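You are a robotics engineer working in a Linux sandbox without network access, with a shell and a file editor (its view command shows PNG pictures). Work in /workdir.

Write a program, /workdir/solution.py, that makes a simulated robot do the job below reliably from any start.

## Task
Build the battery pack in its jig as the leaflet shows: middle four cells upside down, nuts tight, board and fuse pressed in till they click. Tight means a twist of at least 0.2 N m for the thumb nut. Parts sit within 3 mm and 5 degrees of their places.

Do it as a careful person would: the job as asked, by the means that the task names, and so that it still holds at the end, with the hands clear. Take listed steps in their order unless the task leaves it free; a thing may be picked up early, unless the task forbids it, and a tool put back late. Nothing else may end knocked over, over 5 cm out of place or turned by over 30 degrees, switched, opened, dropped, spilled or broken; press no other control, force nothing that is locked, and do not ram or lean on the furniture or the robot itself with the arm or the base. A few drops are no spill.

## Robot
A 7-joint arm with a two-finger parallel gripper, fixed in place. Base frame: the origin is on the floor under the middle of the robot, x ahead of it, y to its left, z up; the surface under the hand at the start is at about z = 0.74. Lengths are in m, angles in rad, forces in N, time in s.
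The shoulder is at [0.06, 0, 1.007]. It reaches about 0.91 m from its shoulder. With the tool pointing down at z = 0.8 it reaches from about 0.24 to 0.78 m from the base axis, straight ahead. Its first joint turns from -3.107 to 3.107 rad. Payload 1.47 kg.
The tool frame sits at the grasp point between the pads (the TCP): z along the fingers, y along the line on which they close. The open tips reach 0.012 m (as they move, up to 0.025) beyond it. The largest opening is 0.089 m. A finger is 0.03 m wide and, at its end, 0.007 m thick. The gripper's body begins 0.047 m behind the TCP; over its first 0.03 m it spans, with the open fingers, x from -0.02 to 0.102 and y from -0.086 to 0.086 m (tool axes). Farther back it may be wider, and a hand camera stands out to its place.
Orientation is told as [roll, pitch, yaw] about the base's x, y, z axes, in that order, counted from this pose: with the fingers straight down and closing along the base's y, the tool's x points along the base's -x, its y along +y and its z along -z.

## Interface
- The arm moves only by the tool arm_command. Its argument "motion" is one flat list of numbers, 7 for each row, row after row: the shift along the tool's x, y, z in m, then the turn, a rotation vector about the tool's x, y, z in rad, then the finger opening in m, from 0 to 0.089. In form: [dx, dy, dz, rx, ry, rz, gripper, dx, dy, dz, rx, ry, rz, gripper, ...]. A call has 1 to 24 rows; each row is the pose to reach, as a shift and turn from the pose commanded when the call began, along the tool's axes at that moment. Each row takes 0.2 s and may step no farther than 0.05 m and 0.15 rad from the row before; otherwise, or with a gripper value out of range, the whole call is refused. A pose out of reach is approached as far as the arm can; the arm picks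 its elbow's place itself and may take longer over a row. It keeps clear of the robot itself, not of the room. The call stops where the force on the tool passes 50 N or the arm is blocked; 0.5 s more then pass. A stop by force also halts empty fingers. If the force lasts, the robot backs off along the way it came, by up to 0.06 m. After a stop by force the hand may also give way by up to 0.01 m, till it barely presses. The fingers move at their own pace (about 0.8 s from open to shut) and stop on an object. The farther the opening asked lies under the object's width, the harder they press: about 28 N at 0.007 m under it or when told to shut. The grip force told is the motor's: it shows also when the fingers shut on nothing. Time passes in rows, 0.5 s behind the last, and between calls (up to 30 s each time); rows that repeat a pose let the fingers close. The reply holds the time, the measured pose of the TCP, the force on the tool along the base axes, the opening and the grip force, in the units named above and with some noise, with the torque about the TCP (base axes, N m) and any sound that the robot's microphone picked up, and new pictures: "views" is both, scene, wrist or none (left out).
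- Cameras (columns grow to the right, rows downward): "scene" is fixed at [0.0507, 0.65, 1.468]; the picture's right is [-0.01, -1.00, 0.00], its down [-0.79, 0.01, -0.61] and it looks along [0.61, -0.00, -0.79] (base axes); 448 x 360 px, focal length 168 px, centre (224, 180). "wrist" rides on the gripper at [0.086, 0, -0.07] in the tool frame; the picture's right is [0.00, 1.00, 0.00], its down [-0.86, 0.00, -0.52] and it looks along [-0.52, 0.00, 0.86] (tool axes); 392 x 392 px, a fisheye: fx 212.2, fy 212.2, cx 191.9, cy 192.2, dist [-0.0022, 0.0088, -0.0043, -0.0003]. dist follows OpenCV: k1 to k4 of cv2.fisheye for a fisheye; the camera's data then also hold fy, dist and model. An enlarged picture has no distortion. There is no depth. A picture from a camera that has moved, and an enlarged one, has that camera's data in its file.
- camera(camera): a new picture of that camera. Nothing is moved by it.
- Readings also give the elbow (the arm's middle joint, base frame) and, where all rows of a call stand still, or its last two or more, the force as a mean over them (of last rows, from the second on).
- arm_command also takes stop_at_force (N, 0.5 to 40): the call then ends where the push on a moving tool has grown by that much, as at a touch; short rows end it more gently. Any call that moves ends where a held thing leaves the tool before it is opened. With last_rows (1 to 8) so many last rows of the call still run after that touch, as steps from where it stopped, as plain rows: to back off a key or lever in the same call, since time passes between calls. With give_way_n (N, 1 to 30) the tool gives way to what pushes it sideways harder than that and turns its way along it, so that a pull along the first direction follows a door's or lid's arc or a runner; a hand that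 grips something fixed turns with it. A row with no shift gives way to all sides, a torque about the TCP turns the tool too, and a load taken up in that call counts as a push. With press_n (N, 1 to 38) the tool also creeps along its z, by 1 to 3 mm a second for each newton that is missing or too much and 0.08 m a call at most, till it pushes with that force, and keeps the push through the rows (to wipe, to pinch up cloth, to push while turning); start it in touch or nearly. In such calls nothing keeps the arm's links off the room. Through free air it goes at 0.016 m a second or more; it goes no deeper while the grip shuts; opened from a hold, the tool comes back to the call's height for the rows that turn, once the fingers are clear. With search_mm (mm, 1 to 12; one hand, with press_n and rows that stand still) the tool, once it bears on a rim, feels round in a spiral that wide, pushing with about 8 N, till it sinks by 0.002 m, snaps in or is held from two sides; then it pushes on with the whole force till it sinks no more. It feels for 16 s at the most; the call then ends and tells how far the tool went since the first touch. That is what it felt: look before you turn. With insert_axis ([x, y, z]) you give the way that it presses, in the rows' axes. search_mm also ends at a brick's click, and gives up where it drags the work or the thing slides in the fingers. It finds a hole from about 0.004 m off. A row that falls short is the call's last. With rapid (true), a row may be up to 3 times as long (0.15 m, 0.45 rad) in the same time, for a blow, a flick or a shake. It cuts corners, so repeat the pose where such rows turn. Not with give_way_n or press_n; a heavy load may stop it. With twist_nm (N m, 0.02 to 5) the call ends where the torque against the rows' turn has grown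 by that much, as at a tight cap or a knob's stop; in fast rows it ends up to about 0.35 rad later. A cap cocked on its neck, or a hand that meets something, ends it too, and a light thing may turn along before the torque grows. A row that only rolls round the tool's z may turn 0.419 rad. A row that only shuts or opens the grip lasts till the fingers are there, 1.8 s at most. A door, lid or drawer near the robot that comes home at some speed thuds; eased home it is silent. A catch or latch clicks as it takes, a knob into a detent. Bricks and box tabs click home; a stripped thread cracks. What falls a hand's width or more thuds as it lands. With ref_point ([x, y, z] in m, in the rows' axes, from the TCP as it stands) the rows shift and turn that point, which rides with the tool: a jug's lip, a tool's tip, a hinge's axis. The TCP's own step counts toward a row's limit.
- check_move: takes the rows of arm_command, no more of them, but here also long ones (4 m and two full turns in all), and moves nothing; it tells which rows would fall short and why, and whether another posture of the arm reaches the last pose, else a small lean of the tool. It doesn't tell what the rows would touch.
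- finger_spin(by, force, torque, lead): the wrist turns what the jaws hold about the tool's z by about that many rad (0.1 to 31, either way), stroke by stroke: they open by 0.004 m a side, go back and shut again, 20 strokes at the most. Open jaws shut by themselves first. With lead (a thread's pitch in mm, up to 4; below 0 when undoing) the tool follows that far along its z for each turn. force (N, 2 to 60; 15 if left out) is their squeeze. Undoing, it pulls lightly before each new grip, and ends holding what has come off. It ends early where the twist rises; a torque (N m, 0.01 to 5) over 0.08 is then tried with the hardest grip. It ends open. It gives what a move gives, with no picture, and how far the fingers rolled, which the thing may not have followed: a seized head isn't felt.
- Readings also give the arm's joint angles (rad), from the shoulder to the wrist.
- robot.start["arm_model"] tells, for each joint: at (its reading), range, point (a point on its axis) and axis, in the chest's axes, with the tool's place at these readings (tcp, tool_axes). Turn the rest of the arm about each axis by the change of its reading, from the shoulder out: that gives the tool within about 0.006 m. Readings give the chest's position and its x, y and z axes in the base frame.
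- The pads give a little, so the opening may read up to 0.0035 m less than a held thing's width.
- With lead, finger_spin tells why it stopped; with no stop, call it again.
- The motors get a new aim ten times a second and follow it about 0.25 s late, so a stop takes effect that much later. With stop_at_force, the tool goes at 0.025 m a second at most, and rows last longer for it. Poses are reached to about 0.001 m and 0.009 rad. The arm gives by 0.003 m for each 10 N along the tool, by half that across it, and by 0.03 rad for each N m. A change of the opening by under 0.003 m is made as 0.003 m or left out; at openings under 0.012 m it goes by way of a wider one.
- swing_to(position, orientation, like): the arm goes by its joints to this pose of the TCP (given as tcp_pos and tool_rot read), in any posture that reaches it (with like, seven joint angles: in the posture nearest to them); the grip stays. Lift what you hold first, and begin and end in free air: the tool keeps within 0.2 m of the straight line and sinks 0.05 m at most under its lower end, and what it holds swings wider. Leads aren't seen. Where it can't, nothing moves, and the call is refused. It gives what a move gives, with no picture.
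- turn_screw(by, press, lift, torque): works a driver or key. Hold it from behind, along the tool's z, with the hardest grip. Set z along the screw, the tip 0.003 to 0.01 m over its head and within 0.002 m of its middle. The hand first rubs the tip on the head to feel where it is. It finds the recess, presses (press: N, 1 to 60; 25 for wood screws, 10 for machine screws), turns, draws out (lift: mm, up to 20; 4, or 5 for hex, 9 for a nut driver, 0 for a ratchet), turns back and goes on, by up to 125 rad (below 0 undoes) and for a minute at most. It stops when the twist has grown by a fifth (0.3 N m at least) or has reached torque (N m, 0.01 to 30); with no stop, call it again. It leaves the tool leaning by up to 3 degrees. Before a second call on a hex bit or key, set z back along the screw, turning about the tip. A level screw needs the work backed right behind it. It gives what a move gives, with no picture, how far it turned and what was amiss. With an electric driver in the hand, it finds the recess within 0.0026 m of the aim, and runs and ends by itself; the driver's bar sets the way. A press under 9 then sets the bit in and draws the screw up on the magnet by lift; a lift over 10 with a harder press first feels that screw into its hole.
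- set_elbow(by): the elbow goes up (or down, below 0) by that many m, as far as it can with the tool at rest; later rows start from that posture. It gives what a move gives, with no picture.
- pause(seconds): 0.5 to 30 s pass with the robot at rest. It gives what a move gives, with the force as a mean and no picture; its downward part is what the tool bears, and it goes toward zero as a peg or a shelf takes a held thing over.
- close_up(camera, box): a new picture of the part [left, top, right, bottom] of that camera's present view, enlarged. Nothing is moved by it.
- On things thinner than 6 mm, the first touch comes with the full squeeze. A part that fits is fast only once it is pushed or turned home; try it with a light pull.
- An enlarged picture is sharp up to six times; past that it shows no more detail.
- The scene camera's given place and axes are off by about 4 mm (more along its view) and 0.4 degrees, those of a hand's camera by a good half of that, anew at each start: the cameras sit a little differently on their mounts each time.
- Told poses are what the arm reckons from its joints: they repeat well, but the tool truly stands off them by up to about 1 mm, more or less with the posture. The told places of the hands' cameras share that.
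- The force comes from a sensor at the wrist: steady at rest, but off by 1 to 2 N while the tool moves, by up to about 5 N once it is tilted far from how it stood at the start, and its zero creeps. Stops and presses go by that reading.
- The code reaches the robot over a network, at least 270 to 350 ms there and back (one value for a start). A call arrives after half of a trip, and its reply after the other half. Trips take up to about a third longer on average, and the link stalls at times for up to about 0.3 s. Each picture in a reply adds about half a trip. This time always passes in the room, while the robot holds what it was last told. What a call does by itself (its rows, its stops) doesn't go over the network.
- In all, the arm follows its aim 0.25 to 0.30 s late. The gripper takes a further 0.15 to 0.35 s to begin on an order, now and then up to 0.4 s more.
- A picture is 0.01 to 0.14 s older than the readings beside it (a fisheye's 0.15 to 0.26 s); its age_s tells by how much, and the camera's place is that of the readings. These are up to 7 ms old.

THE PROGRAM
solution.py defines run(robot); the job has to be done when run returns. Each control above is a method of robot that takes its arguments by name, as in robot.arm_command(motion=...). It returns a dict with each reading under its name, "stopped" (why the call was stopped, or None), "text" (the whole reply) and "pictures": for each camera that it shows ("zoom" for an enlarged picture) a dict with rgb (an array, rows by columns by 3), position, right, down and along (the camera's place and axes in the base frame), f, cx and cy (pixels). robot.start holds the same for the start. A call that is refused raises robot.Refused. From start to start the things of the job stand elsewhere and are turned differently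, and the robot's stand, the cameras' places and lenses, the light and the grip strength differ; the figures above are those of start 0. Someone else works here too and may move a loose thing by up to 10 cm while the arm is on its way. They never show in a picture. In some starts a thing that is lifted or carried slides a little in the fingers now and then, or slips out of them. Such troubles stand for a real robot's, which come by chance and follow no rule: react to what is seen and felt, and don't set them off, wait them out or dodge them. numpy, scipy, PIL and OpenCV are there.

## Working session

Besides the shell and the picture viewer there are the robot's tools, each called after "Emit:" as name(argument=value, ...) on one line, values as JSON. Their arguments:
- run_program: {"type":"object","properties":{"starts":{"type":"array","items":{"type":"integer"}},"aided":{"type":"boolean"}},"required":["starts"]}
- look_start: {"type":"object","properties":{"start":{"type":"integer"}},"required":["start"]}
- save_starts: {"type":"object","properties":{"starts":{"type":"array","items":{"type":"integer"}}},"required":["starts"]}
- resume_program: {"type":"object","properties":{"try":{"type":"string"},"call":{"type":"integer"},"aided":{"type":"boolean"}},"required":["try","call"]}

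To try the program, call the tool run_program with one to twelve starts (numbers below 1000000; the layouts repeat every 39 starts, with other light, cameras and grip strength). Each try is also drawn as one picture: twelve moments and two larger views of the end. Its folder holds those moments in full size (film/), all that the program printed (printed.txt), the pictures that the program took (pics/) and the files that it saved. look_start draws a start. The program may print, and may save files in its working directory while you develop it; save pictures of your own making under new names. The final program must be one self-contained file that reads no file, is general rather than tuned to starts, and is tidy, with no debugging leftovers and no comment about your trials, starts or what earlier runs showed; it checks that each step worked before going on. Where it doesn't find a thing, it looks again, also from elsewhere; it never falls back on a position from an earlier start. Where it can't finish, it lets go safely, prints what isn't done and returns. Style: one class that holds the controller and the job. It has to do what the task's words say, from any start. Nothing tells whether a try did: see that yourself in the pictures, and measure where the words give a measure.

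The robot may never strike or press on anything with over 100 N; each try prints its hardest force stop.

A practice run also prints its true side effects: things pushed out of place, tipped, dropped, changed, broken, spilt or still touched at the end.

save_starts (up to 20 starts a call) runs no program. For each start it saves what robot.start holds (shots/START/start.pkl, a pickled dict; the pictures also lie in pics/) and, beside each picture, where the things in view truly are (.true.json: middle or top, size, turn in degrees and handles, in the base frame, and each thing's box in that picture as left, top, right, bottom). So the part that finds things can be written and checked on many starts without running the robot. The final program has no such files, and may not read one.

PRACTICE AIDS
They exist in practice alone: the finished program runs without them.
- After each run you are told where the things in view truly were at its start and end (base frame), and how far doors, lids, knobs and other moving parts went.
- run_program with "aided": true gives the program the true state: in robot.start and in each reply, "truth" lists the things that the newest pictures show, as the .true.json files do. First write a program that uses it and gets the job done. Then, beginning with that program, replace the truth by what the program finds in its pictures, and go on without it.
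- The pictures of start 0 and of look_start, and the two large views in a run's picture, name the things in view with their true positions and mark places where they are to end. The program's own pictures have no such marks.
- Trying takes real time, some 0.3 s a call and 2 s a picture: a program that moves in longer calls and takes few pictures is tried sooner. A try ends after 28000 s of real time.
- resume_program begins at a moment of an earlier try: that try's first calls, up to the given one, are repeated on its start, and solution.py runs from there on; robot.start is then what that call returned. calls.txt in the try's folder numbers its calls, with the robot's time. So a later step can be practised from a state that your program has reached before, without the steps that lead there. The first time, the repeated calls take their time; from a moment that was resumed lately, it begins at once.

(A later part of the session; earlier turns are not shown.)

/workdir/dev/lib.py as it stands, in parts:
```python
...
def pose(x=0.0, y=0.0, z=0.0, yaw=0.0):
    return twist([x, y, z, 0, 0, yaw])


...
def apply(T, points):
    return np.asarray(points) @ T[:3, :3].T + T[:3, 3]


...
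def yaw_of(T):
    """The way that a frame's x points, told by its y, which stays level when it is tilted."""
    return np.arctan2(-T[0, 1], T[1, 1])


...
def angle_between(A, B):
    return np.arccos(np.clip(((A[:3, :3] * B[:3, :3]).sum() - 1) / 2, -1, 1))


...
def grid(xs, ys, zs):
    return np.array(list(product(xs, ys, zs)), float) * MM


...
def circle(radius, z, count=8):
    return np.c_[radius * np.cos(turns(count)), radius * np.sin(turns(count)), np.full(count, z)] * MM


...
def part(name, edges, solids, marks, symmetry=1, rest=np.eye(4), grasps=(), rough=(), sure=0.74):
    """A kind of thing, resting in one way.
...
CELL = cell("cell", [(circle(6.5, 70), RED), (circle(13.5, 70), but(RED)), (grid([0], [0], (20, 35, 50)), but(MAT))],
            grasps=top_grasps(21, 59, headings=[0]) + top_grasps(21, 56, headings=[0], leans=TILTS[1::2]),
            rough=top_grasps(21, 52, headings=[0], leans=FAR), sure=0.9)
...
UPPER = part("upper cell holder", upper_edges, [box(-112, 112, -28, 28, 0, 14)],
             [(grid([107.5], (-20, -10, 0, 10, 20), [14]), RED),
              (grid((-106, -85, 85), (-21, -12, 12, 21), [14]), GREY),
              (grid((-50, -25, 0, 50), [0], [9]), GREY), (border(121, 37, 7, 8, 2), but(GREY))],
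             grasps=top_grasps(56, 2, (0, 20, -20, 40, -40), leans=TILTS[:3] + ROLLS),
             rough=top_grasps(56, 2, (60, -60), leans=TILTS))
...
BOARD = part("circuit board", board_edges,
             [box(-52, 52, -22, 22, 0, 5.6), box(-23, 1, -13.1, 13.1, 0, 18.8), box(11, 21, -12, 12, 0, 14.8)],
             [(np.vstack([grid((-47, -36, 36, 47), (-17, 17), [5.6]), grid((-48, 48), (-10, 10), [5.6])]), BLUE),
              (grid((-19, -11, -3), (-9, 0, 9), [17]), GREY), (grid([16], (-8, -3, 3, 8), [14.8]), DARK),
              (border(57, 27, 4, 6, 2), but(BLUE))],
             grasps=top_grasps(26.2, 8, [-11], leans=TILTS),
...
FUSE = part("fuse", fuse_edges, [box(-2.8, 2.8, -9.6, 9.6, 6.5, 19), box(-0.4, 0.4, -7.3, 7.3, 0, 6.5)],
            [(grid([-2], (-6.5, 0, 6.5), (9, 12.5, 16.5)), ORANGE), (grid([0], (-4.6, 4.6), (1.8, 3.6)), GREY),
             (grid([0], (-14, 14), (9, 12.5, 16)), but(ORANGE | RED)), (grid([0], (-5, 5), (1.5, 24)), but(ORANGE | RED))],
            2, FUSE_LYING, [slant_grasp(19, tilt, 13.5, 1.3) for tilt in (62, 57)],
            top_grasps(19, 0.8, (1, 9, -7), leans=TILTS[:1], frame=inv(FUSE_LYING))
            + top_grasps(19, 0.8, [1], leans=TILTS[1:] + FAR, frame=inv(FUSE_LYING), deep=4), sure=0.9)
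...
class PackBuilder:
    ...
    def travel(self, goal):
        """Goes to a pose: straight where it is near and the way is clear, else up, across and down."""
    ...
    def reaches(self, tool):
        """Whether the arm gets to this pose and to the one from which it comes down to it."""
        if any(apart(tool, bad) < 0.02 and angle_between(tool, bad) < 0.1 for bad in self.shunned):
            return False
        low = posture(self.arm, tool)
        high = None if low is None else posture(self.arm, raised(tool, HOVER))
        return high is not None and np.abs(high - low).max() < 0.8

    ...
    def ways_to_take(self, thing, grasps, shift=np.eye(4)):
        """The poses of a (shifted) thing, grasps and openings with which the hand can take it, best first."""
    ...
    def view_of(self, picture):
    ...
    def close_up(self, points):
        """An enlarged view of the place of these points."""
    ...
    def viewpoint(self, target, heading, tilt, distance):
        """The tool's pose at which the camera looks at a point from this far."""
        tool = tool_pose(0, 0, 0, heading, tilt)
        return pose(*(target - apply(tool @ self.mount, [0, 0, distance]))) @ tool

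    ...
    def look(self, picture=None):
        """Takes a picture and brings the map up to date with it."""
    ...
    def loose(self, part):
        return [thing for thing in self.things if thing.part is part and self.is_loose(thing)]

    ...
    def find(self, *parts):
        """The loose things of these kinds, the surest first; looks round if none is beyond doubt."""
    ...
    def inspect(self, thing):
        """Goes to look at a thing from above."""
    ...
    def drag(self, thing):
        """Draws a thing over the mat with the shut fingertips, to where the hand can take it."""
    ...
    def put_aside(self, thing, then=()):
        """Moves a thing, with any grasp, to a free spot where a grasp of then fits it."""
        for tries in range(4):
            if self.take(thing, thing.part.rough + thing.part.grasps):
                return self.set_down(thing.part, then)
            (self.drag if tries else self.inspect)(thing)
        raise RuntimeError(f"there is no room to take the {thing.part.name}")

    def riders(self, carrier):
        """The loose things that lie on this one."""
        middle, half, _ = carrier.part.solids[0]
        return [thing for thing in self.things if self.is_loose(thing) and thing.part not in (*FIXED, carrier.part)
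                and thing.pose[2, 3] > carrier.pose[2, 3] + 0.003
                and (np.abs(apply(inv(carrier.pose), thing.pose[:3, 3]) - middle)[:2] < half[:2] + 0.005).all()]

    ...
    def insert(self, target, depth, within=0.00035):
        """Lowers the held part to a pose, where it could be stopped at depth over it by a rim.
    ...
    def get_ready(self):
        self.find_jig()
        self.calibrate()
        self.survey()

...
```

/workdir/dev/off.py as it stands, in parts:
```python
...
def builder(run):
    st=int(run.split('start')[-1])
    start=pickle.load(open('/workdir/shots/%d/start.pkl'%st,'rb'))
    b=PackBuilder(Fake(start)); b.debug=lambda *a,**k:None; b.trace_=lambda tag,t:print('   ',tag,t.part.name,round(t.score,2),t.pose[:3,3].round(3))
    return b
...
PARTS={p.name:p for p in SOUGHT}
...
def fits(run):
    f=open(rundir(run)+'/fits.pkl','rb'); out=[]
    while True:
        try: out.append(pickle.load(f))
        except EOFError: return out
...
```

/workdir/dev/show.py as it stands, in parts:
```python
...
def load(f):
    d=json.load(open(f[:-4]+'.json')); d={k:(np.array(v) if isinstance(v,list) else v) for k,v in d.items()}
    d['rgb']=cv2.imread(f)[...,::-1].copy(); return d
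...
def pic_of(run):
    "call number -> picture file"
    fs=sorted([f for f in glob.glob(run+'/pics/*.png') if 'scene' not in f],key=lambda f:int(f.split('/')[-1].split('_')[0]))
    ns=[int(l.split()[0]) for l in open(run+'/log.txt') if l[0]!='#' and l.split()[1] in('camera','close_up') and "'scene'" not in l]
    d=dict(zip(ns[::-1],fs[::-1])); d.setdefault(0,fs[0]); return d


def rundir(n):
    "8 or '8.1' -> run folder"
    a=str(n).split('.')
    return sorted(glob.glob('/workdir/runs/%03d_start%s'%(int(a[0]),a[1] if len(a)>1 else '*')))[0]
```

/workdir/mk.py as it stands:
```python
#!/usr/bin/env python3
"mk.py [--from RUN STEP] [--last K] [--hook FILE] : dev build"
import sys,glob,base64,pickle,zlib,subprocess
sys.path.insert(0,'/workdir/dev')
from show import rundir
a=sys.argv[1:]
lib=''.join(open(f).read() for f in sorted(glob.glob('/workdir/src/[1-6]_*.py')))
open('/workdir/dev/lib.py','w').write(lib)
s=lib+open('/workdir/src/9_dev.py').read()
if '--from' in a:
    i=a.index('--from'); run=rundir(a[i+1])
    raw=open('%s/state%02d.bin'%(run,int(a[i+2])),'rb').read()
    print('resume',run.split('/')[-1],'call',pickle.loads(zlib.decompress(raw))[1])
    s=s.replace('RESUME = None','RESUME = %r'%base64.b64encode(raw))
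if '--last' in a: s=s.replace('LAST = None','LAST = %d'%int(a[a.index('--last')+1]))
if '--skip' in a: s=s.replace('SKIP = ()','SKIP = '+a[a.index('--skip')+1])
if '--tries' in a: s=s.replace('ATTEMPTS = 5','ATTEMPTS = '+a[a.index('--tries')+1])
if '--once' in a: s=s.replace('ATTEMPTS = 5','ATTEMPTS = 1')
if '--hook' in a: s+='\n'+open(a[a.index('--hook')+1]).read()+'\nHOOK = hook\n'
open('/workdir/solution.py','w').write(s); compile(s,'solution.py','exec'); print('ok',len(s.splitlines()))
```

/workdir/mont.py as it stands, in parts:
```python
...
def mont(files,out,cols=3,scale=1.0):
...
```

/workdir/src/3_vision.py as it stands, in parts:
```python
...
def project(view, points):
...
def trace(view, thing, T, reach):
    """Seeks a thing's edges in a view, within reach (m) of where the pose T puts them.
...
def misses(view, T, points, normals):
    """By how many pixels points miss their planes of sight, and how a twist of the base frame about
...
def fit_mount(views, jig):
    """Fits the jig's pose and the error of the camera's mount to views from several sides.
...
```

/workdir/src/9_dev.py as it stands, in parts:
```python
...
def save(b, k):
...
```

```bash
cd /workdir; cat > dev/h2.py <<'E'
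def hook(b):
    b.get_ready(); save(b, 1)
    print('ready', b.robot.n, b.robot.t, [(t.part.name[:6], round(t.score, 2), t.pose[:3, 3].round(3).tolist()) for t in b.things if t.part in (FUSE, BOARD, UPPER)], len(b.loose(CELL)))
    r = lambda t: norm(t.pose[:2, 3] - [0.06, 0])
    far = [t for t in b.loose(BOARD) + b.loose(FUSE) if r(t) > 0.79]
    try:
        for t in far:
            b.inspect(t); p = t.pose.copy()
            print('far', t.part.name, r(t), 'ways', any(b.ways_to_take(t, t.part.rough)))
            with suppress(RuntimeError): b.drag(t)
            t = b.find(t.part)[0]
            print('dragged', (t.pose[:3, 3] - p[:3, 3]).round(3), np.degrees(angle_between(t.pose, p)))
            b.put_aside(t, t.part.grasps)
            b.inspect(t)
        if not far:
            u = b.loose(UPPER)[0]
            b.inspect(u)
            print('riders', [(t.part.name, t.score, t.pose[:3, 3]) for t in b.riders(u)])
            tr = b.robot.truth; tr = tr['things'] if isinstance(tr, dict) else tr
            f = [t for t in tr if 'flat fuse' in t['name']]; print(f)
            c = np.array(f[0]['centre']) if f else u.pose[:3, 3]
            for turn, tilt in ((0, 25), (1.5, 0), (-1.5, 0)):
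                tool = b.viewpoint(c, yaw_of(u.pose) * 0 + np.arctan2(c[1], c[0]) + turn, tilt, 0.17)
                if b.reaches(tool):
                    b.travel(tool); b.look(); b.close_up(c + grid((-20, 20), (-20, 20), [0])); print('pic', b.robot.n)
    except RuntimeError as e:
        traceback.print_exc(file=__import__('sys').stdout)
    print('end', b.robot.n, b.robot.t)
E
./mk.py --hook dev/h2.py
```

```text
ok 1790
```

Emit:
run_program(starts=[3,4,5,6], aided=true)

```text
start 3: the program ran to its end; ended at 102 s after 60 calls; force stops 1, the hardest at 50 N; side effects: none; picture: runs/014_start3/film.png
truly, at the start (base frame, m): round cell middle [0.16, 0.615, 0.779], turned -133.0 degrees; round cell middle [0.179, 0.577, 0.779], turned -86.0 degrees; round cell middle [0.199, 0.54, 0.779], turned -39.0 degrees; round cell middle [0.218, 0.502, 0.779], turned -132.0 degrees; round cell middle [0.198, 0.634, 0.779], turned -85.0 degrees; round cell middle [0.217, 0.596, 0.779], turned -38.0 degrees; round cell middle [0.236, 0.559, 0.779], turned -131.0 degrees; round cell middle [0.255, 0.522, 0.779], turned -84.0 degrees; round cell middle [0.235, 0.653, 0.779], turned -37.0 degrees; round cell middle [0.254, 0.616, 0.779], turned -130.0 degrees; round cell middle [0.273, 0.578, 0.779], turned -83.0 degrees; round cell middle [0.362, 0.525, 0.775], turned 51.0 degrees; upper cell holder middle [0.577, 0.045, 0.747], turned -58.0 degrees; long copper strip middle [0.317, 0.363, 0.75], turned -52.0 degrees; short copper strip middle [0.638, 0.287, 0.75], turned -106.0 degrees; clamp lid middle [0.618, 0.171, 0.76], turned -53.0 degrees
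truly, at the end (base frame, m): round cell middle [0.16, 0.615, 0.779], turned -133.0 degrees; round cell middle [0.179, 0.577, 0.779], turned -86.0 degrees; round cell middle [0.199, 0.54, 0.779], turned -39.0 degrees; round cell middle [0.218, 0.502, 0.779], turned -132.0 degrees; round cell middle [0.198, 0.634, 0.779], turned -85.0 degrees; round cell middle [0.217, 0.596, 0.779], turned -38.0 degrees; round cell middle [0.236, 0.559, 0.779], turned -131.0 degrees; round cell middle [0.255, 0.522, 0.779], turned -84.0 degrees; round cell middle [0.235, 0.653, 0.779], turned -37.0 degrees; round cell middle [0.254, 0.616, 0.779], turned -130.0 degrees; round cell middle [0.273, 0.578, 0.779], turned -83.0 degrees; round cell middle [0.362, 0.525, 0.775], turned 51.0 degrees; upper cell holder middle [0.577, 0.045, 0.747], turned -58.0 degrees; long copper strip middle [0.317, 0.363, 0.75], turned -52.0 degrees; short copper strip middle [0.638, 0.287, 0.75], turned -106.0 degrees; clamp lid middle [0.618, 0.171, 0.76], turned -53.0 degrees
64(1.0), [0.577, 0.045, 0.74]), ('circui', np.float64(1.0), [0.739, 0.213, 0.74]), ('fuse', np.float64(1.0), [0.863, 0.14, 0.742])] 12
far fuse 0.8125910780937939 ways False
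  [36] arm_command [0.8203, 0.1206, 0.7688] F [0.7, 0.4, 1.1] gap 0.0 {'stopped': 'stopped in row 10: the force on the tool passed its limit at 50 N (the read', 'stops so far': '1, the hardest at 50 N'}
  [37] arm_command [0.8197, 0.1196, 0.7983] F [0.0, 0.1, -0.2] gap 0.0 {'stops so far': '1, the hardest at 50 N'}
  [38] arm_command [0.8144, 0.1214, 0.863] F [0.1, 0.4, 0.1] gap 0.0496 {'stops so far': '1, the hardest at 50 N'}
dragged [-0.053  0.017 -0.   ] 138.87351735420933
  [40] arm_command [0.8138, 0.1208, 0.8997] F [0.1, 0.1, -0.3] gap 0.0496 {'stops so far': '1, the hardest at 50 N'}
  [41] swing_to [0.8211, 0.1613, 0.9017] F [0.1, 0.6, 0.1] gap 0.0496 {'stops so far': '1, the hardest at 50 N'}
  [42] arm_command [0.8206, 0.1615, 0.8295] F [0.3, 0.3, -0.4] gap 0.0496 {'stops so far': '1, the hardest at 50 N'}
  [45] arm_command [0.8216, 0.162, 0.7995] F [0.0, 0.1, 0.3] gap 0.0314 {'stops so far': '1, the hardest at 50 N'}
  [46] arm_command [0.8211, 0.1618, 0.7697] F [0.1, 0.1, 0.3] gap 0.0314 {'stops so far': '1, the hardest at 50 N'}
  [47] arm_command [0.8211, 0.1617, 0.7695] F [0.1, 0.0, 0.2] gap 0.0192 {'stops so far': '1, the hardest at 50 N'}
  [48] arm_command [0.8215, 0.1612, 0.7949] F [0.2, 0.1, -0.1] gap 0.0192 {'stops so far': '1, the hardest at 50 N'}
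  [49] arm_command [0.8211, 0.1613, 0.9048] F [0.1, 0.5, 0.0] gap 0.0192 {'stops so far': '1, the hardest at 50 N'}
  [50] swing_to [0.4029, 0.2584, 0.9059] F [0.2, 0.3, 0.0] gap 0.0192 {'stops so far': '1, the hardest at 50 N'}
  [51] arm_command [0.4028, 0.258, 0.8291] F [0.0, 0.0, 0.1] gap 0.0192 {'stops so far': '1, the hardest at 50 N'}
  [54] arm_command [0.4028, 0.2587, 0.7995] F [0.2, -0.1, -0.2] gap 0.0192 {'stops so far': '1, the hardest at 50 N'}
  [55] arm_command [0.4024, 0.2585, 0.769] F [0.2, -0.2, 0.0] gap 0.0192 {'stopped': 'stopped in row 17: the force on the tool changed by as much as was asked; t', 'stops so far': '1, the hardest at 50 N'}
  [56] arm_command [0.4025, 0.2585, 0.769] F [0.2, -0.1, 0.2] gap 0.0292 {'stops so far': '1, the hardest at 50 N'}
  [57] arm_command [0.4026, 0.2584, 0.7889] F [0.1, -0.1, -0.1] gap 0.0292 {'stops so far': '1, the hardest at 50 N'}
  [58] arm_command [0.3944, 0.2634, 0.8632] F [-0.1, 0.1, -0.2] gap 0.0503 {'stops so far': '1, the hardest at 50 N'}
end 60 100.9

start 4: the program ran to its end; ended at 104 s after 58 calls; force stops 0; side effects: none; picture: runs/014_start4/film.png
truly, at the start (base frame, m): round cell middle [0.327, 0.622, 0.779], turned -121.0 degrees; round cell middle [0.353, 0.589, 0.779], turned -74.0 degrees; round cell middle [0.38, 0.557, 0.779], turned -27.0 degrees; round cell middle [0.406, 0.524, 0.779], turned -120.0 degrees; round cell middle [0.36, 0.648, 0.779], turned -73.0 degrees; round cell middle [0.386, 0.616, 0.779], turned -26.0 degrees; round cell middle [0.412, 0.583, 0.779], turned -119.0 degrees; round cell middle [0.439, 0.55, 0.779], turned -72.0 degrees; round cell middle [0.392, 0.675, 0.779], turned -25.0 degrees; round cell middle [0.419,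 0.642, 0.779], turned -118.0 degrees; round cell middle [0.445, 0.609, 0.779], turned -71.0 degrees; round cell middle [0.471, 0.577, 0.779], turned -24.0 degrees; upper cell holder middle [0.588, 0.082, 0.747], turned -43.0 degrees; long copper strip middle [0.454, 0.324, 0.75], turned -111.0 degrees; short copper strip middle [0.651, 0.247, 0.75], turned 81.0 degrees; clamp lid middle [0.762, 0.125, 0.76], turned -36.0 degrees
truly, at the end (base frame, m): round cell middle [0.327, 0.622, 0.779], turned -121.0 degrees; round cell middle [0.353, 0.589, 0.779], turned -74.0 degrees; round cell middle [0.38, 0.557, 0.779], turned -27.0 degrees; round cell middle [0.406, 0.524, 0.779], turned -120.0 degrees; round cell middle [0.36, 0.648, 0.779], turned -73.0 degrees; round cell middle [0.386, 0.616, 0.779], turned -26.0 degrees; round cell middle [0.412, 0.583, 0.779], turned -119.0 degrees; round cell middle [0.439, 0.55, 0.779], turned -72.0 degrees; round cell middle [0.392, 0.675, 0.779], turned -25.0 degrees; round cell middle [0.419, 0.642, 0.779], turned -118.0 degrees; round cell middle [0.445, 0.609, 0.779], turned -71.0 degrees; round cell middle [0.471, 0.577, 0.779], turned -24.0 degrees; upper cell holder middle [0.588, 0.082, 0.747], turned -43.0 degrees; long copper strip middle [0.454, 0.324, 0.75], turned -111.0 degrees; short copper strip middle [0.651, 0.247, 0.75], turned 81.0 degrees; clamp lid middle [0.762, 0.125, 0.76], turned -36.0 degrees
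mount [-1.07 -0.11 -0.98  1.94 -0.26 -0.33] own [0.11 0.14 0.09 0.05 0.08 0.02]
  [14] jig jig share 0.92 change [0.7 1.1 0.3] [-0.  -0.  -0.3] at [0.5373 0.3817 0.7908]
ready 24 42.5 [('upper ', np.float64(1.0), [0.588, 0.083, 0.74]), ('circui', np.float64(0.94), [0.899, 0.194, 0.74]), ('fuse', np.float64(1.0), [0.717, -0.01, 0.742])] 12
far circuit board 0.8615084745452486 ways True
dragged [0. 0. 0.] 1.7075472925031877e-06
  REFUSED 42 swing_to it found no way there; nothing moved
end 57 102.3

start 5: the program ran to its end; ended at 74 s after 43 calls; force stops 0; side effects: none; picture: runs/014_start5/film.png
truly, at the start (base frame, m): round cell middle [0.078, 0.565, 0.779], turned -94.0 degrees; round cell middle [0.116, 0.548, 0.779], turned -47.0 degrees; round cell middle [0.154, 0.531, 0.779], turned 0.0 degrees; round cell middle [0.193, 0.513, 0.779], turned -93.0 degrees; round cell middle [0.095, 0.604, 0.779], turned -46.0 degrees; round cell middle [0.133, 0.586, 0.779], turned 1.0 degrees; round cell middle [0.171, 0.569, 0.779], turned -92.0 degrees; round cell middle [0.21, 0.552, 0.779], turned -45.0 degrees; round cell middle [0.112, 0.642, 0.779], turned 2.0 degrees; round cell middle [0.15, 0.625, 0.779], turned -91.0 degrees; round cell middle [0.189, 0.607, 0.779], turned -44.0 degrees; round cell middle [0.227, 0.59, 0.779], turned 3.0 degrees; upper cell holder middle [0.481, 0.03, 0.747], turned -46.0 degrees; long copper strip middle [0.255, 0.303, 0.75], turned 75.0 degrees; short copper strip middle [0.362, 0.267, 0.75], turned 152.0 degrees; clamp lid middle [0.586, 0.104, 0.76], turned -41.0 degrees
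truly, at the end (base frame, m): round cell middle [0.078, 0.565, 0.779], turned -94.0 degrees; round cell middle [0.116, 0.548, 0.779], turned -47.0 degrees; round cell middle [0.154, 0.531, 0.779], turned 0.0 degrees; round cell middle [0.193, 0.513, 0.779], turned -93.0 degrees; round cell middle [0.095, 0.604, 0.779], turned -46.0 degrees; round cell middle [0.133, 0.586, 0.779], turned 1.0 degrees; round cell middle [0.171, 0.569, 0.779], turned -92.0 degrees; round cell middle [0.21, 0.552, 0.779], turned -45.0 degrees; round cell middle [0.112, 0.642, 0.779], turned 2.0 degrees; round cell middle [0.15, 0.625, 0.779], turned -91.0 degrees; round cell middle [0.189, 0.607, 0.779], turned -44.0 degrees; round cell middle [0.227, 0.59, 0.779], turned 3.0 degrees; upper cell holder middle [0.481, 0.03, 0.747], turned -46.0 degrees; long copper strip middle [0.255, 0.303, 0.75], turned 75.0 degrees; short copper strip middle [0.362, 0.267, 0.75], turned 152.0 degrees; clamp lid middle [0.586, 0.104, 0.76], turned -41.0 degrees
mount [ 0.04 -0.28  1.51 -0.13  0.58  0.86] own [0.2  0.1  0.23 0.04 0.12 0.03]
  [14] jig jig share 0.41 change [ 1.3 -0.8  0. ] [-0.   0.  -0.1] at [0.3951 0.3848 0.7905]
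ready 24 41.3 [('upper ', np.float64(1.0), [0.482, 0.033, 0.74]), ('circui', np.float64(1.0), [0.583, 0.285, 0.74])] 12
riders [('fuse', np.float64(1.0), array([0.4888, 0.0134, 0.7557]))]
[]
pic 33
pic 38
pic 43
end 43 72.8

start 6: the program ran to its end; ended at 75 s after 45 calls; force stops 0; side effects: none; picture: runs/014_start6/film.png
truly, at the start (base frame, m): round cell middle [0.119, 0.524, 0.779], turned -106.0 degrees; round cell middle [0.153, 0.499, 0.779], turned -59.0 degrees; round cell middle [0.187, 0.475, 0.779], turned -12.0 degrees; round cell middle [0.299, 0.297, 0.775], turned -50.0 degrees; round cell middle [0.144, 0.558, 0.779], turned -58.0 degrees; round cell middle [0.178, 0.533, 0.779], turned -11.0 degrees; round cell middle [0.212, 0.509, 0.779], turned -104.0 degrees; round cell middle [0.246, 0.484, 0.779], turned -57.0 degrees; round cell middle [0.169, 0.592, 0.779], turned -10.0 degrees; round cell middle [0.203, 0.567, 0.779], turned -103.0 degrees; round cell middle [0.237, 0.543, 0.779], turned -56.0 degrees; round cell middle [0.336, 0.476, 0.775], turned -104.0 degrees; upper cell holder middle [0.602, -0.046, 0.747], turned -49.0 degrees; long copper strip middle [0.507, 0.379, 0.75], turned 130.0 degrees; short copper strip middle [0.381, 0.169, 0.75], turned -12.0 degrees; clamp lid middle [0.588, 0.116, 0.76], turned -57.0 degrees
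truly, at the end (base frame, m): round cell middle [0.119, 0.524, 0.779], turned -106.0 degrees; round cell middle [0.153, 0.499, 0.779], turned -59.0 degrees; round cell middle [0.187, 0.475, 0.779], turned -12.0 degrees; round cell middle [0.299, 0.297, 0.775], turned -50.0 degrees; round cell middle [0.144, 0.558, 0.779], turned -58.0 degrees; round cell middle [0.178, 0.533, 0.779], turned -11.0 degrees; round cell middle [0.212, 0.509, 0.779], turned -104.0 degrees; round cell middle [0.246, 0.484, 0.779], turned -57.0 degrees; round cell middle [0.169, 0.592, 0.779], turned -10.0 degrees; round cell middle [0.203, 0.567, 0.779], turned -103.0 degrees; round cell middle [0.237, 0.543, 0.779], turned -56.0 degrees; round cell middle [0.336, 0.476, 0.775], turned -104.0 degrees; upper cell holder middle [0.602, -0.046, 0.747], turned -49.0 degrees; long copper strip middle [0.507, 0.379, 0.75], turned 130.0 degrees; short copper strip middle [0.381, 0.169, 0.75], turned -12.0 degrees; clamp lid middle [0.588, 0.116, 0.76], turned -57.0 degrees
mount [ 0.97 -0.15  1.57 -1.34 -1.29 -0.81] own [0.19 0.05 0.21 0.04 0.11 0.1 ]
  [16] jig jig share 0.83 change [-0.7 -0.6  1.1] [0.  0.  0.1] at [0.431  0.3463 0.7916]
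ready 26 45.4 [('upper ', np.float64(1.0), [0.603, -0.047, 0.74]), ('circui', np.float64(1.0), [0.719, 0.322, 0.74]), ('fuse', np.float64(1.0), [0.604, -0.046, 0.756])] 12
riders [('fuse', np.float64(1.0), array([ 0.6042, -0.0462,  0.7557]))]
[]
pic 35
pic 40
pic 45
end 45 73.4
```

```bash
cd /workdir; ls -ld --time-style=full-iso runs/014*/printed.txt
```

```text
-rw-r--r-- 1 agent agent 2704 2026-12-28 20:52:08.643955564 +0000 runs/014_start3/printed.txt
-rw-r--r-- 1 agent agent  502 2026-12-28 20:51:55.609573641 +0000 runs/014_start4/printed.txt
-rw-r--r-- 1 agent agent  397 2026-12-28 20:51:14.795996323 +0000 runs/014_start5/printed.txt
-rw-r--r-- 1 agent agent  449 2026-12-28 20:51:14.043996291 +0000 runs/014_start6/printed.txt
```

```bash
cd /workdir; sed -n '/^2[6-9] \|^3[0-9] /p' runs/014_start3/log.txt | cut -c1-400; cat runs/014_start4/fits.txt; python3 - <<'E'
import sys,glob,cv2; sys.path.insert(0,'/workdir/dev')
from show import *
fs=[pic_of(rundir('14.5'))[n] for n in (33,38,43)]+glob.glob(rundir('14.5')+'/d0014*')+[pic_of(rundir('14.6'))[n] for n in (35,40,45)]+glob.glob(rundir('14.6')+'/d0016*')
grid([cv2.resize(cv2.imread(f),(784,784))[...,::-1] for f in fs],'/workdir/pics/a.png',4,0.62)
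E
```

```text
26 camera {'camera': 'wrist'} -> {'taken': ''}
27 swing_to {'position': [0.839, 0.103, 0.893], 'orientation': [0.0, 0.524, -2.213], 'like': [-0.002, 1.068, 0.087, 0.768, 0.391, 1.005, -1.063]} -> {'t': 47.4, 'tcp_pos': [0.8402, 0.1023, 0.8928], 'tool_rot': [0.0, 0.525, -2.212], 'contact_force': [-0.2, -0.2, 0.1], 'finger_gap': 0.0888, 'gripper_force': 0.1, 'joint angles': [-0.016, 1.084, 0.117, 0.744, 0.36, 1.012, -1.054]}
28 arm_command {'rows': 2, 'last': [-0.0175, -0.0, 0.0303, 0.0, 0.0, -0.0, 0.089]} -> {'t': 49.5, 'tcp_pos': [0.8387, 0.1032, 0.8586], 'tool_rot': [0.001, 0.524, -2.21], 'contact_force': [0.3, 0.3, 0.1], 'finger_gap': 0.0888, 'gripper_force': 0.0, 'joint angles': [-0.019, 1.093, 0.127, 0.824, 0.37, 0.927, -1.087]}
29 camera {'camera': 'wrist'} -> {'taken': ''}
30 close_up {'camera': 'wrist', 'box': [158, 158, 223, 223]} -> {'5.93 times; it has an f, cx and cy of its own': ''}
31 arm_command {'rows': 1, 'last': [0.0, 0.0, 0.0, 0.0, 0.0, -0.0, 0.0]} -> {'t': 53.0, 'tcp_pos': [0.8387, 0.1032, 0.8582], 'tool_rot': [0.0, 0.524, -2.21], 'contact_force': [0.4, 0.2, 0.1], 'mean force': [0.28, 0.28, 0.11], 'finger_gap': 0.0, 'gripper_force': 21.1, 'joint angles': [-0.017, 1.093, 0.126, 0.824, 0.37, 0.927, -1.087]}
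32 arm_command {'rows': 2, 'last': [0.0228, 0.0, -0.0395, 0.0, 0.0, -0.0, 0.0]} -> {'t': 54.4, 'tcp_pos': [0.8386, 0.1036, 0.9028], 'tool_rot': [0.0, 0.522, -2.211], 'contact_force': [0.3, 0.2, 0.5], 'finger_gap': 0.0, 'gripper_force': 21.8, 'joint angles': [-0.016, 1.068, 0.12, 0.744, 0.349, 1.026, -1.042]}
33 swing_to {'position': [0.86, 0.127, 0.903], 'orientation': [0.0, 0.436, -2.985], 'like': [0.157, 1.103, 0.0, 0.683, 0.0, 0.919, -0.0]} -> {'t': 56.7, 'tcp_pos': [0.8597, 0.1269, 0.9042], 'tool_rot': [0.0, 0.434, -2.986], 'contact_force': [0.3, 0.2, 0.3], 'finger_gap': 0.0, 'gripper_force': 21.7, 'joint angles': [0.164, 1.108, -0.017, 0.67, 0.016, 0.929, -0.002]}
34 arm_command {'rows': 4, 'last': [-0.0486, 0.0, 0.1042, -0.0, 0.0, 0.0, 0.0]} -> {'t': 58.6, 'tcp_pos': [0.8599, 0.1265, 0.7884], 'tool_rot': [0.0, 0.434, -2.984], 'contact_force': [0.1, 0.2, -0.2], 'finger_gap': 0.0, 'gripper_force': 21.4, 'joint angles': [0.162, 1.232, -0.014, 0.775, 0.017, 0.702, -0.005]}
35 arm_command {'stop_at_force': 3, 'rows': 10, 'last': [-0.0076, 0.0, 0.0163, -0.0, 0.0, 0.0, 0.0]} -> {'stopped': "stopped in row 10: the force on the tool changed by as much as was asked; the commanded pose now lies on the row's line, as far along as the tool got", 't': 61.8, 'tcp_pos': [0.8599, 0.1264, 0.7736], 'tool_rot': [0.0, 0.434, -2.984], 'contact_force': [-0.1, 0.1, 0.9], 'finger_gap': 
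36 arm_command {'press_n': 4, 'insert_axis': [-0.4205033207703106, -6.938893903907228e-18, 0.9072909991954848], 'rows': 10, 'last': [-0.0363, -0.0, -0.0168, 0.0, -0.0, -0.0, 0.0]} -> {'stopped': 'stopped in row 10: the force on the tool passed its limit at 50 N (the readings are from after the stop); the commanded pose is now the measured one', 't': 65.0, 'tcp_pos': [0.8203, 0.1206, 0.7688], 'tool
37 arm_command {'rows': 2, 'last': [0.0125, -0.0, -0.0273, 0.0, 0.0, 0.0, 0.0]} -> {'t': 66.2, 'tcp_pos': [0.8197, 0.1196, 0.7983], 'tool_rot': [0.0, 0.431, -2.987], 'contact_force': [0.0, 0.1, -0.2], 'finger_gap': 0.0, 'gripper_force': 21.6, 'joint angles': [0.164, 0.983, -0.012, 1.206, 0.017, 0.524, -0.009], 'stops so far': '1, the hardest at 50 N'}
38 arm_command {'rows': 3, 'last': [0.0218, -0.0024, -0.0606, -0.0, -0.1692, 0.0, 0.05]} -> {'t': 67.8, 'tcp_pos': [0.8144, 0.1214, 0.863], 'tool_rot': [0.0, 0.263, -2.986], 'contact_force': [0.1, 0.4, 0.1], 'finger_gap': 0.0496, 'gripper_force': 0.1, 'joint angles': [0.166, 1.018, -0.014, 0.876, 0.012, 0.984, 0.0], 'stops so far': '1, the hardest at 50 N'}
39 camera {'camera': 'wrist'} -> {'taken': ''}
  [14] jig jig share 0.92 change [0.7 1.1 0.3] [-0.  -0.  -0.3] at [0.5373 0.3817 0.7908]
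  [29] measure circuit board share 1.00 change [ 0.  -0.3  0. ] [ 0. -0. -0.] at [0.8996 0.1929 0.7495]
  [35] measure circuit board share 1.00 change [ 0.  -0.2  0. ] [-0.  -0.  -0.1] at [0.8997 0.1928 0.7495]
  [48] hold circuit board share 0.86 change [-0.1 -0.2  0. ] [ 0.  0. -0.] at [0.3595 0.3803 0.8097]
  [57] measure circuit board share 1.00 change [0.4 0.4 0.1] [-0.   0.   0.1] at [0.3604 0.3804 0.7495]
```

View /workdir/pics/a.png

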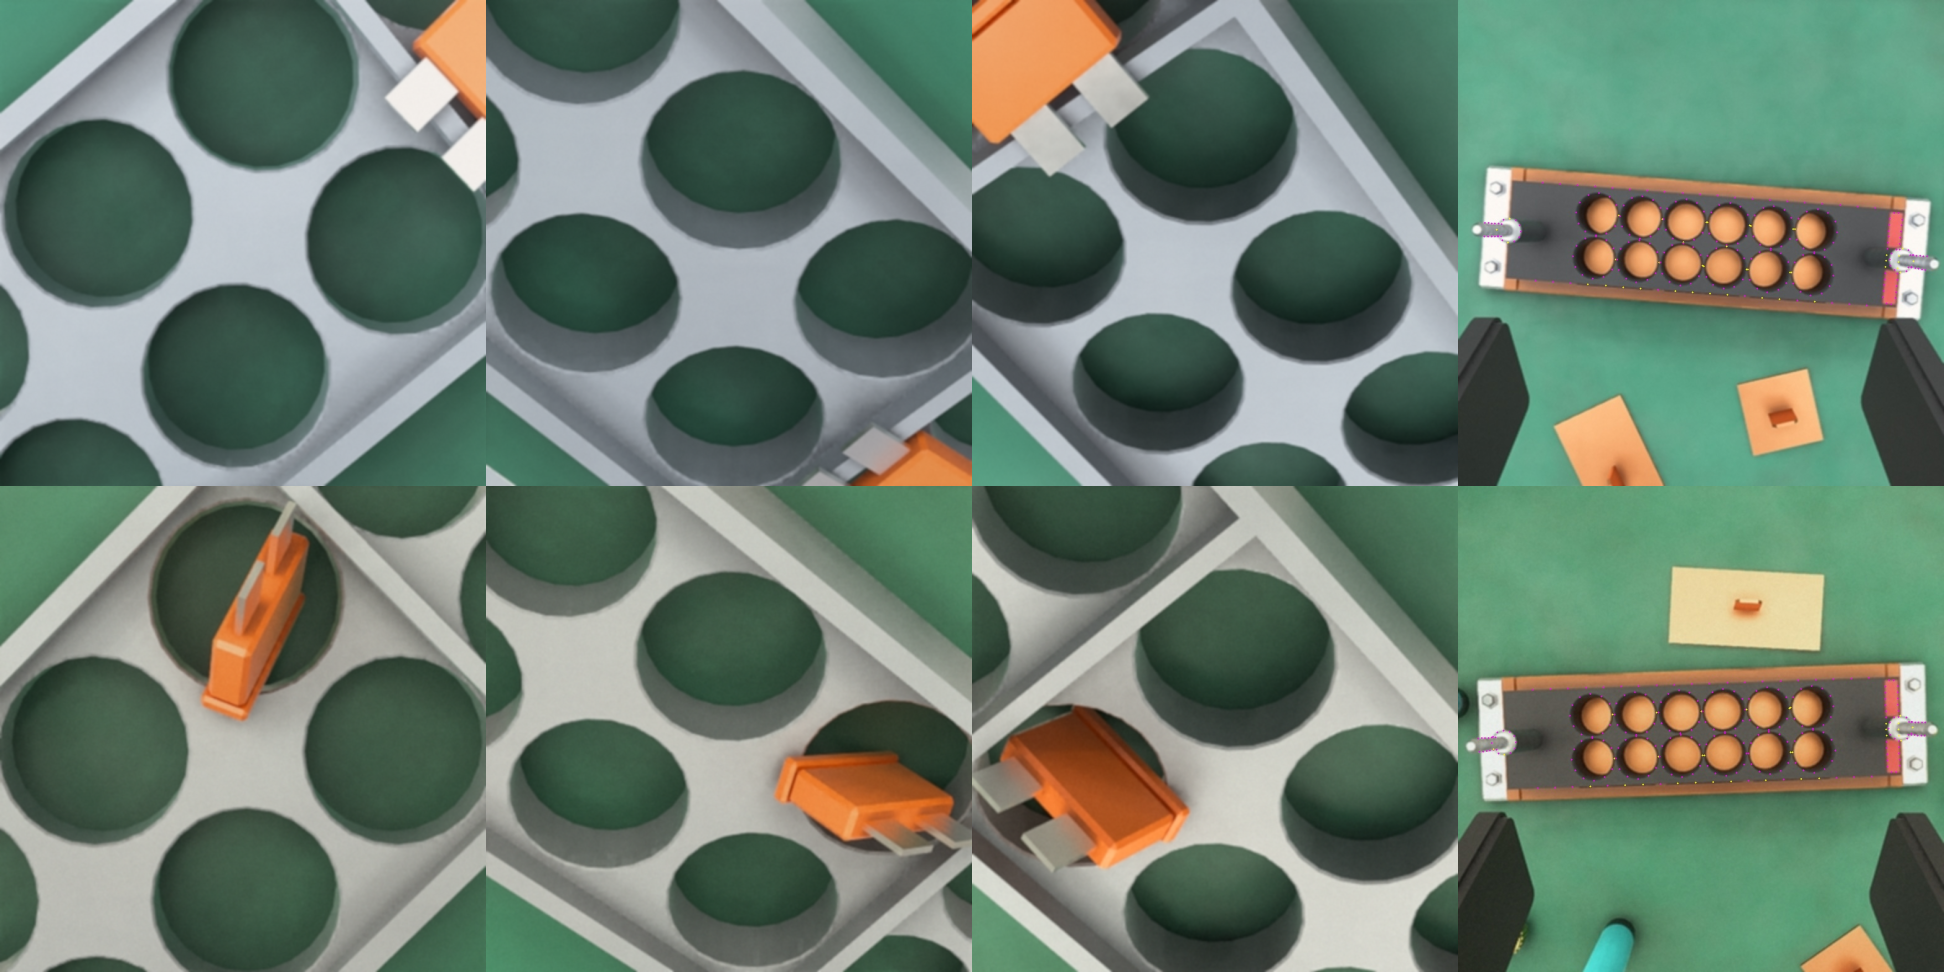

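```bash
cd /workdir; cat > dev/t13.py <<'E'
from off import *
run=sys.argv[1]
e=fits(run)[0]; P=pic_of(rundir(run)); b=builder(rundir(run))
ns=[int(l.split()[0]) for l in open(rundir(run)+'/log.txt') if l[0]!='#' and l.split()[1]=='close_up' and int(l.split()[0])<=e['n']]
b.things=[SimpleNamespace(part=PARTS[p],pose=T,own=o,in_pack=False) for p,T,o in e['things']]
jig=next(t for t in b.things if t.own); print([(t.part.name,t.pose[:3,3].round(3)) for t in b.things if t.part is not CELL])
views=[b.view_of(load(P[n])) for n in ns]
T,err,sh=fit_mount(views,jig); print(sh)
ims=[]
for view in views:
    im=cv2.resize((view.image*255).astype(np.uint8),None,fx=2,fy=2,interpolation=cv2.INTER_CUBIC)
    local,normals,found=trace(view,jig,T,0.0005); miss=misses(view,T,local,normals)[0]; ok=found&(np.abs(miss)<1); print(len(ok),found.mean(),ok.mean())
    for (u,v),o in zip(project(view,apply(T,local)),ok): cv2.circle(im,(int(u*2+1),int(v*2+1)),2,(0,0,255) if o else (255,255,0),-1)
    ims.append(im)
mont(ims,'/workdir/pics/a.png',3,0.7)
E
cd dev; python3 t13.py 14.5
```

```text
[('tray', array([0.15 , 0.583, 0.74 ])), ('long copper strip', array([0.252, 0.307, 0.74 ])), ('short copper strip', array([0.359, 0.27 , 0.74 ])), ('thumb nut', array([0.05 , 0.459, 0.74 ])), ('thumb nut', array([0.207, 0.423, 0.74 ])), ('leaflet', array([0.55 , 0.512, 0.74 ])), ('jig', array([0.394, 0.386, 0.748])), ('circuit board', array([0.583, 0.285, 0.74 ]))]
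mount [ 0.04 -0.28  1.51 -0.13  0.58  0.86] own [0.2  0.1  0.23 0.04 0.12 0.03]
0.41466580142764436
264 0.2803030303030303 0.1893939393939394
250 0.404 0.252
264 0.9204545454545454 0.8522727272727273
257 0.7003891050583657 0.6498054474708171
251 0.4103585657370518 0.3147410358565737
255 0.3176470588235294 0.1803921568627451
```

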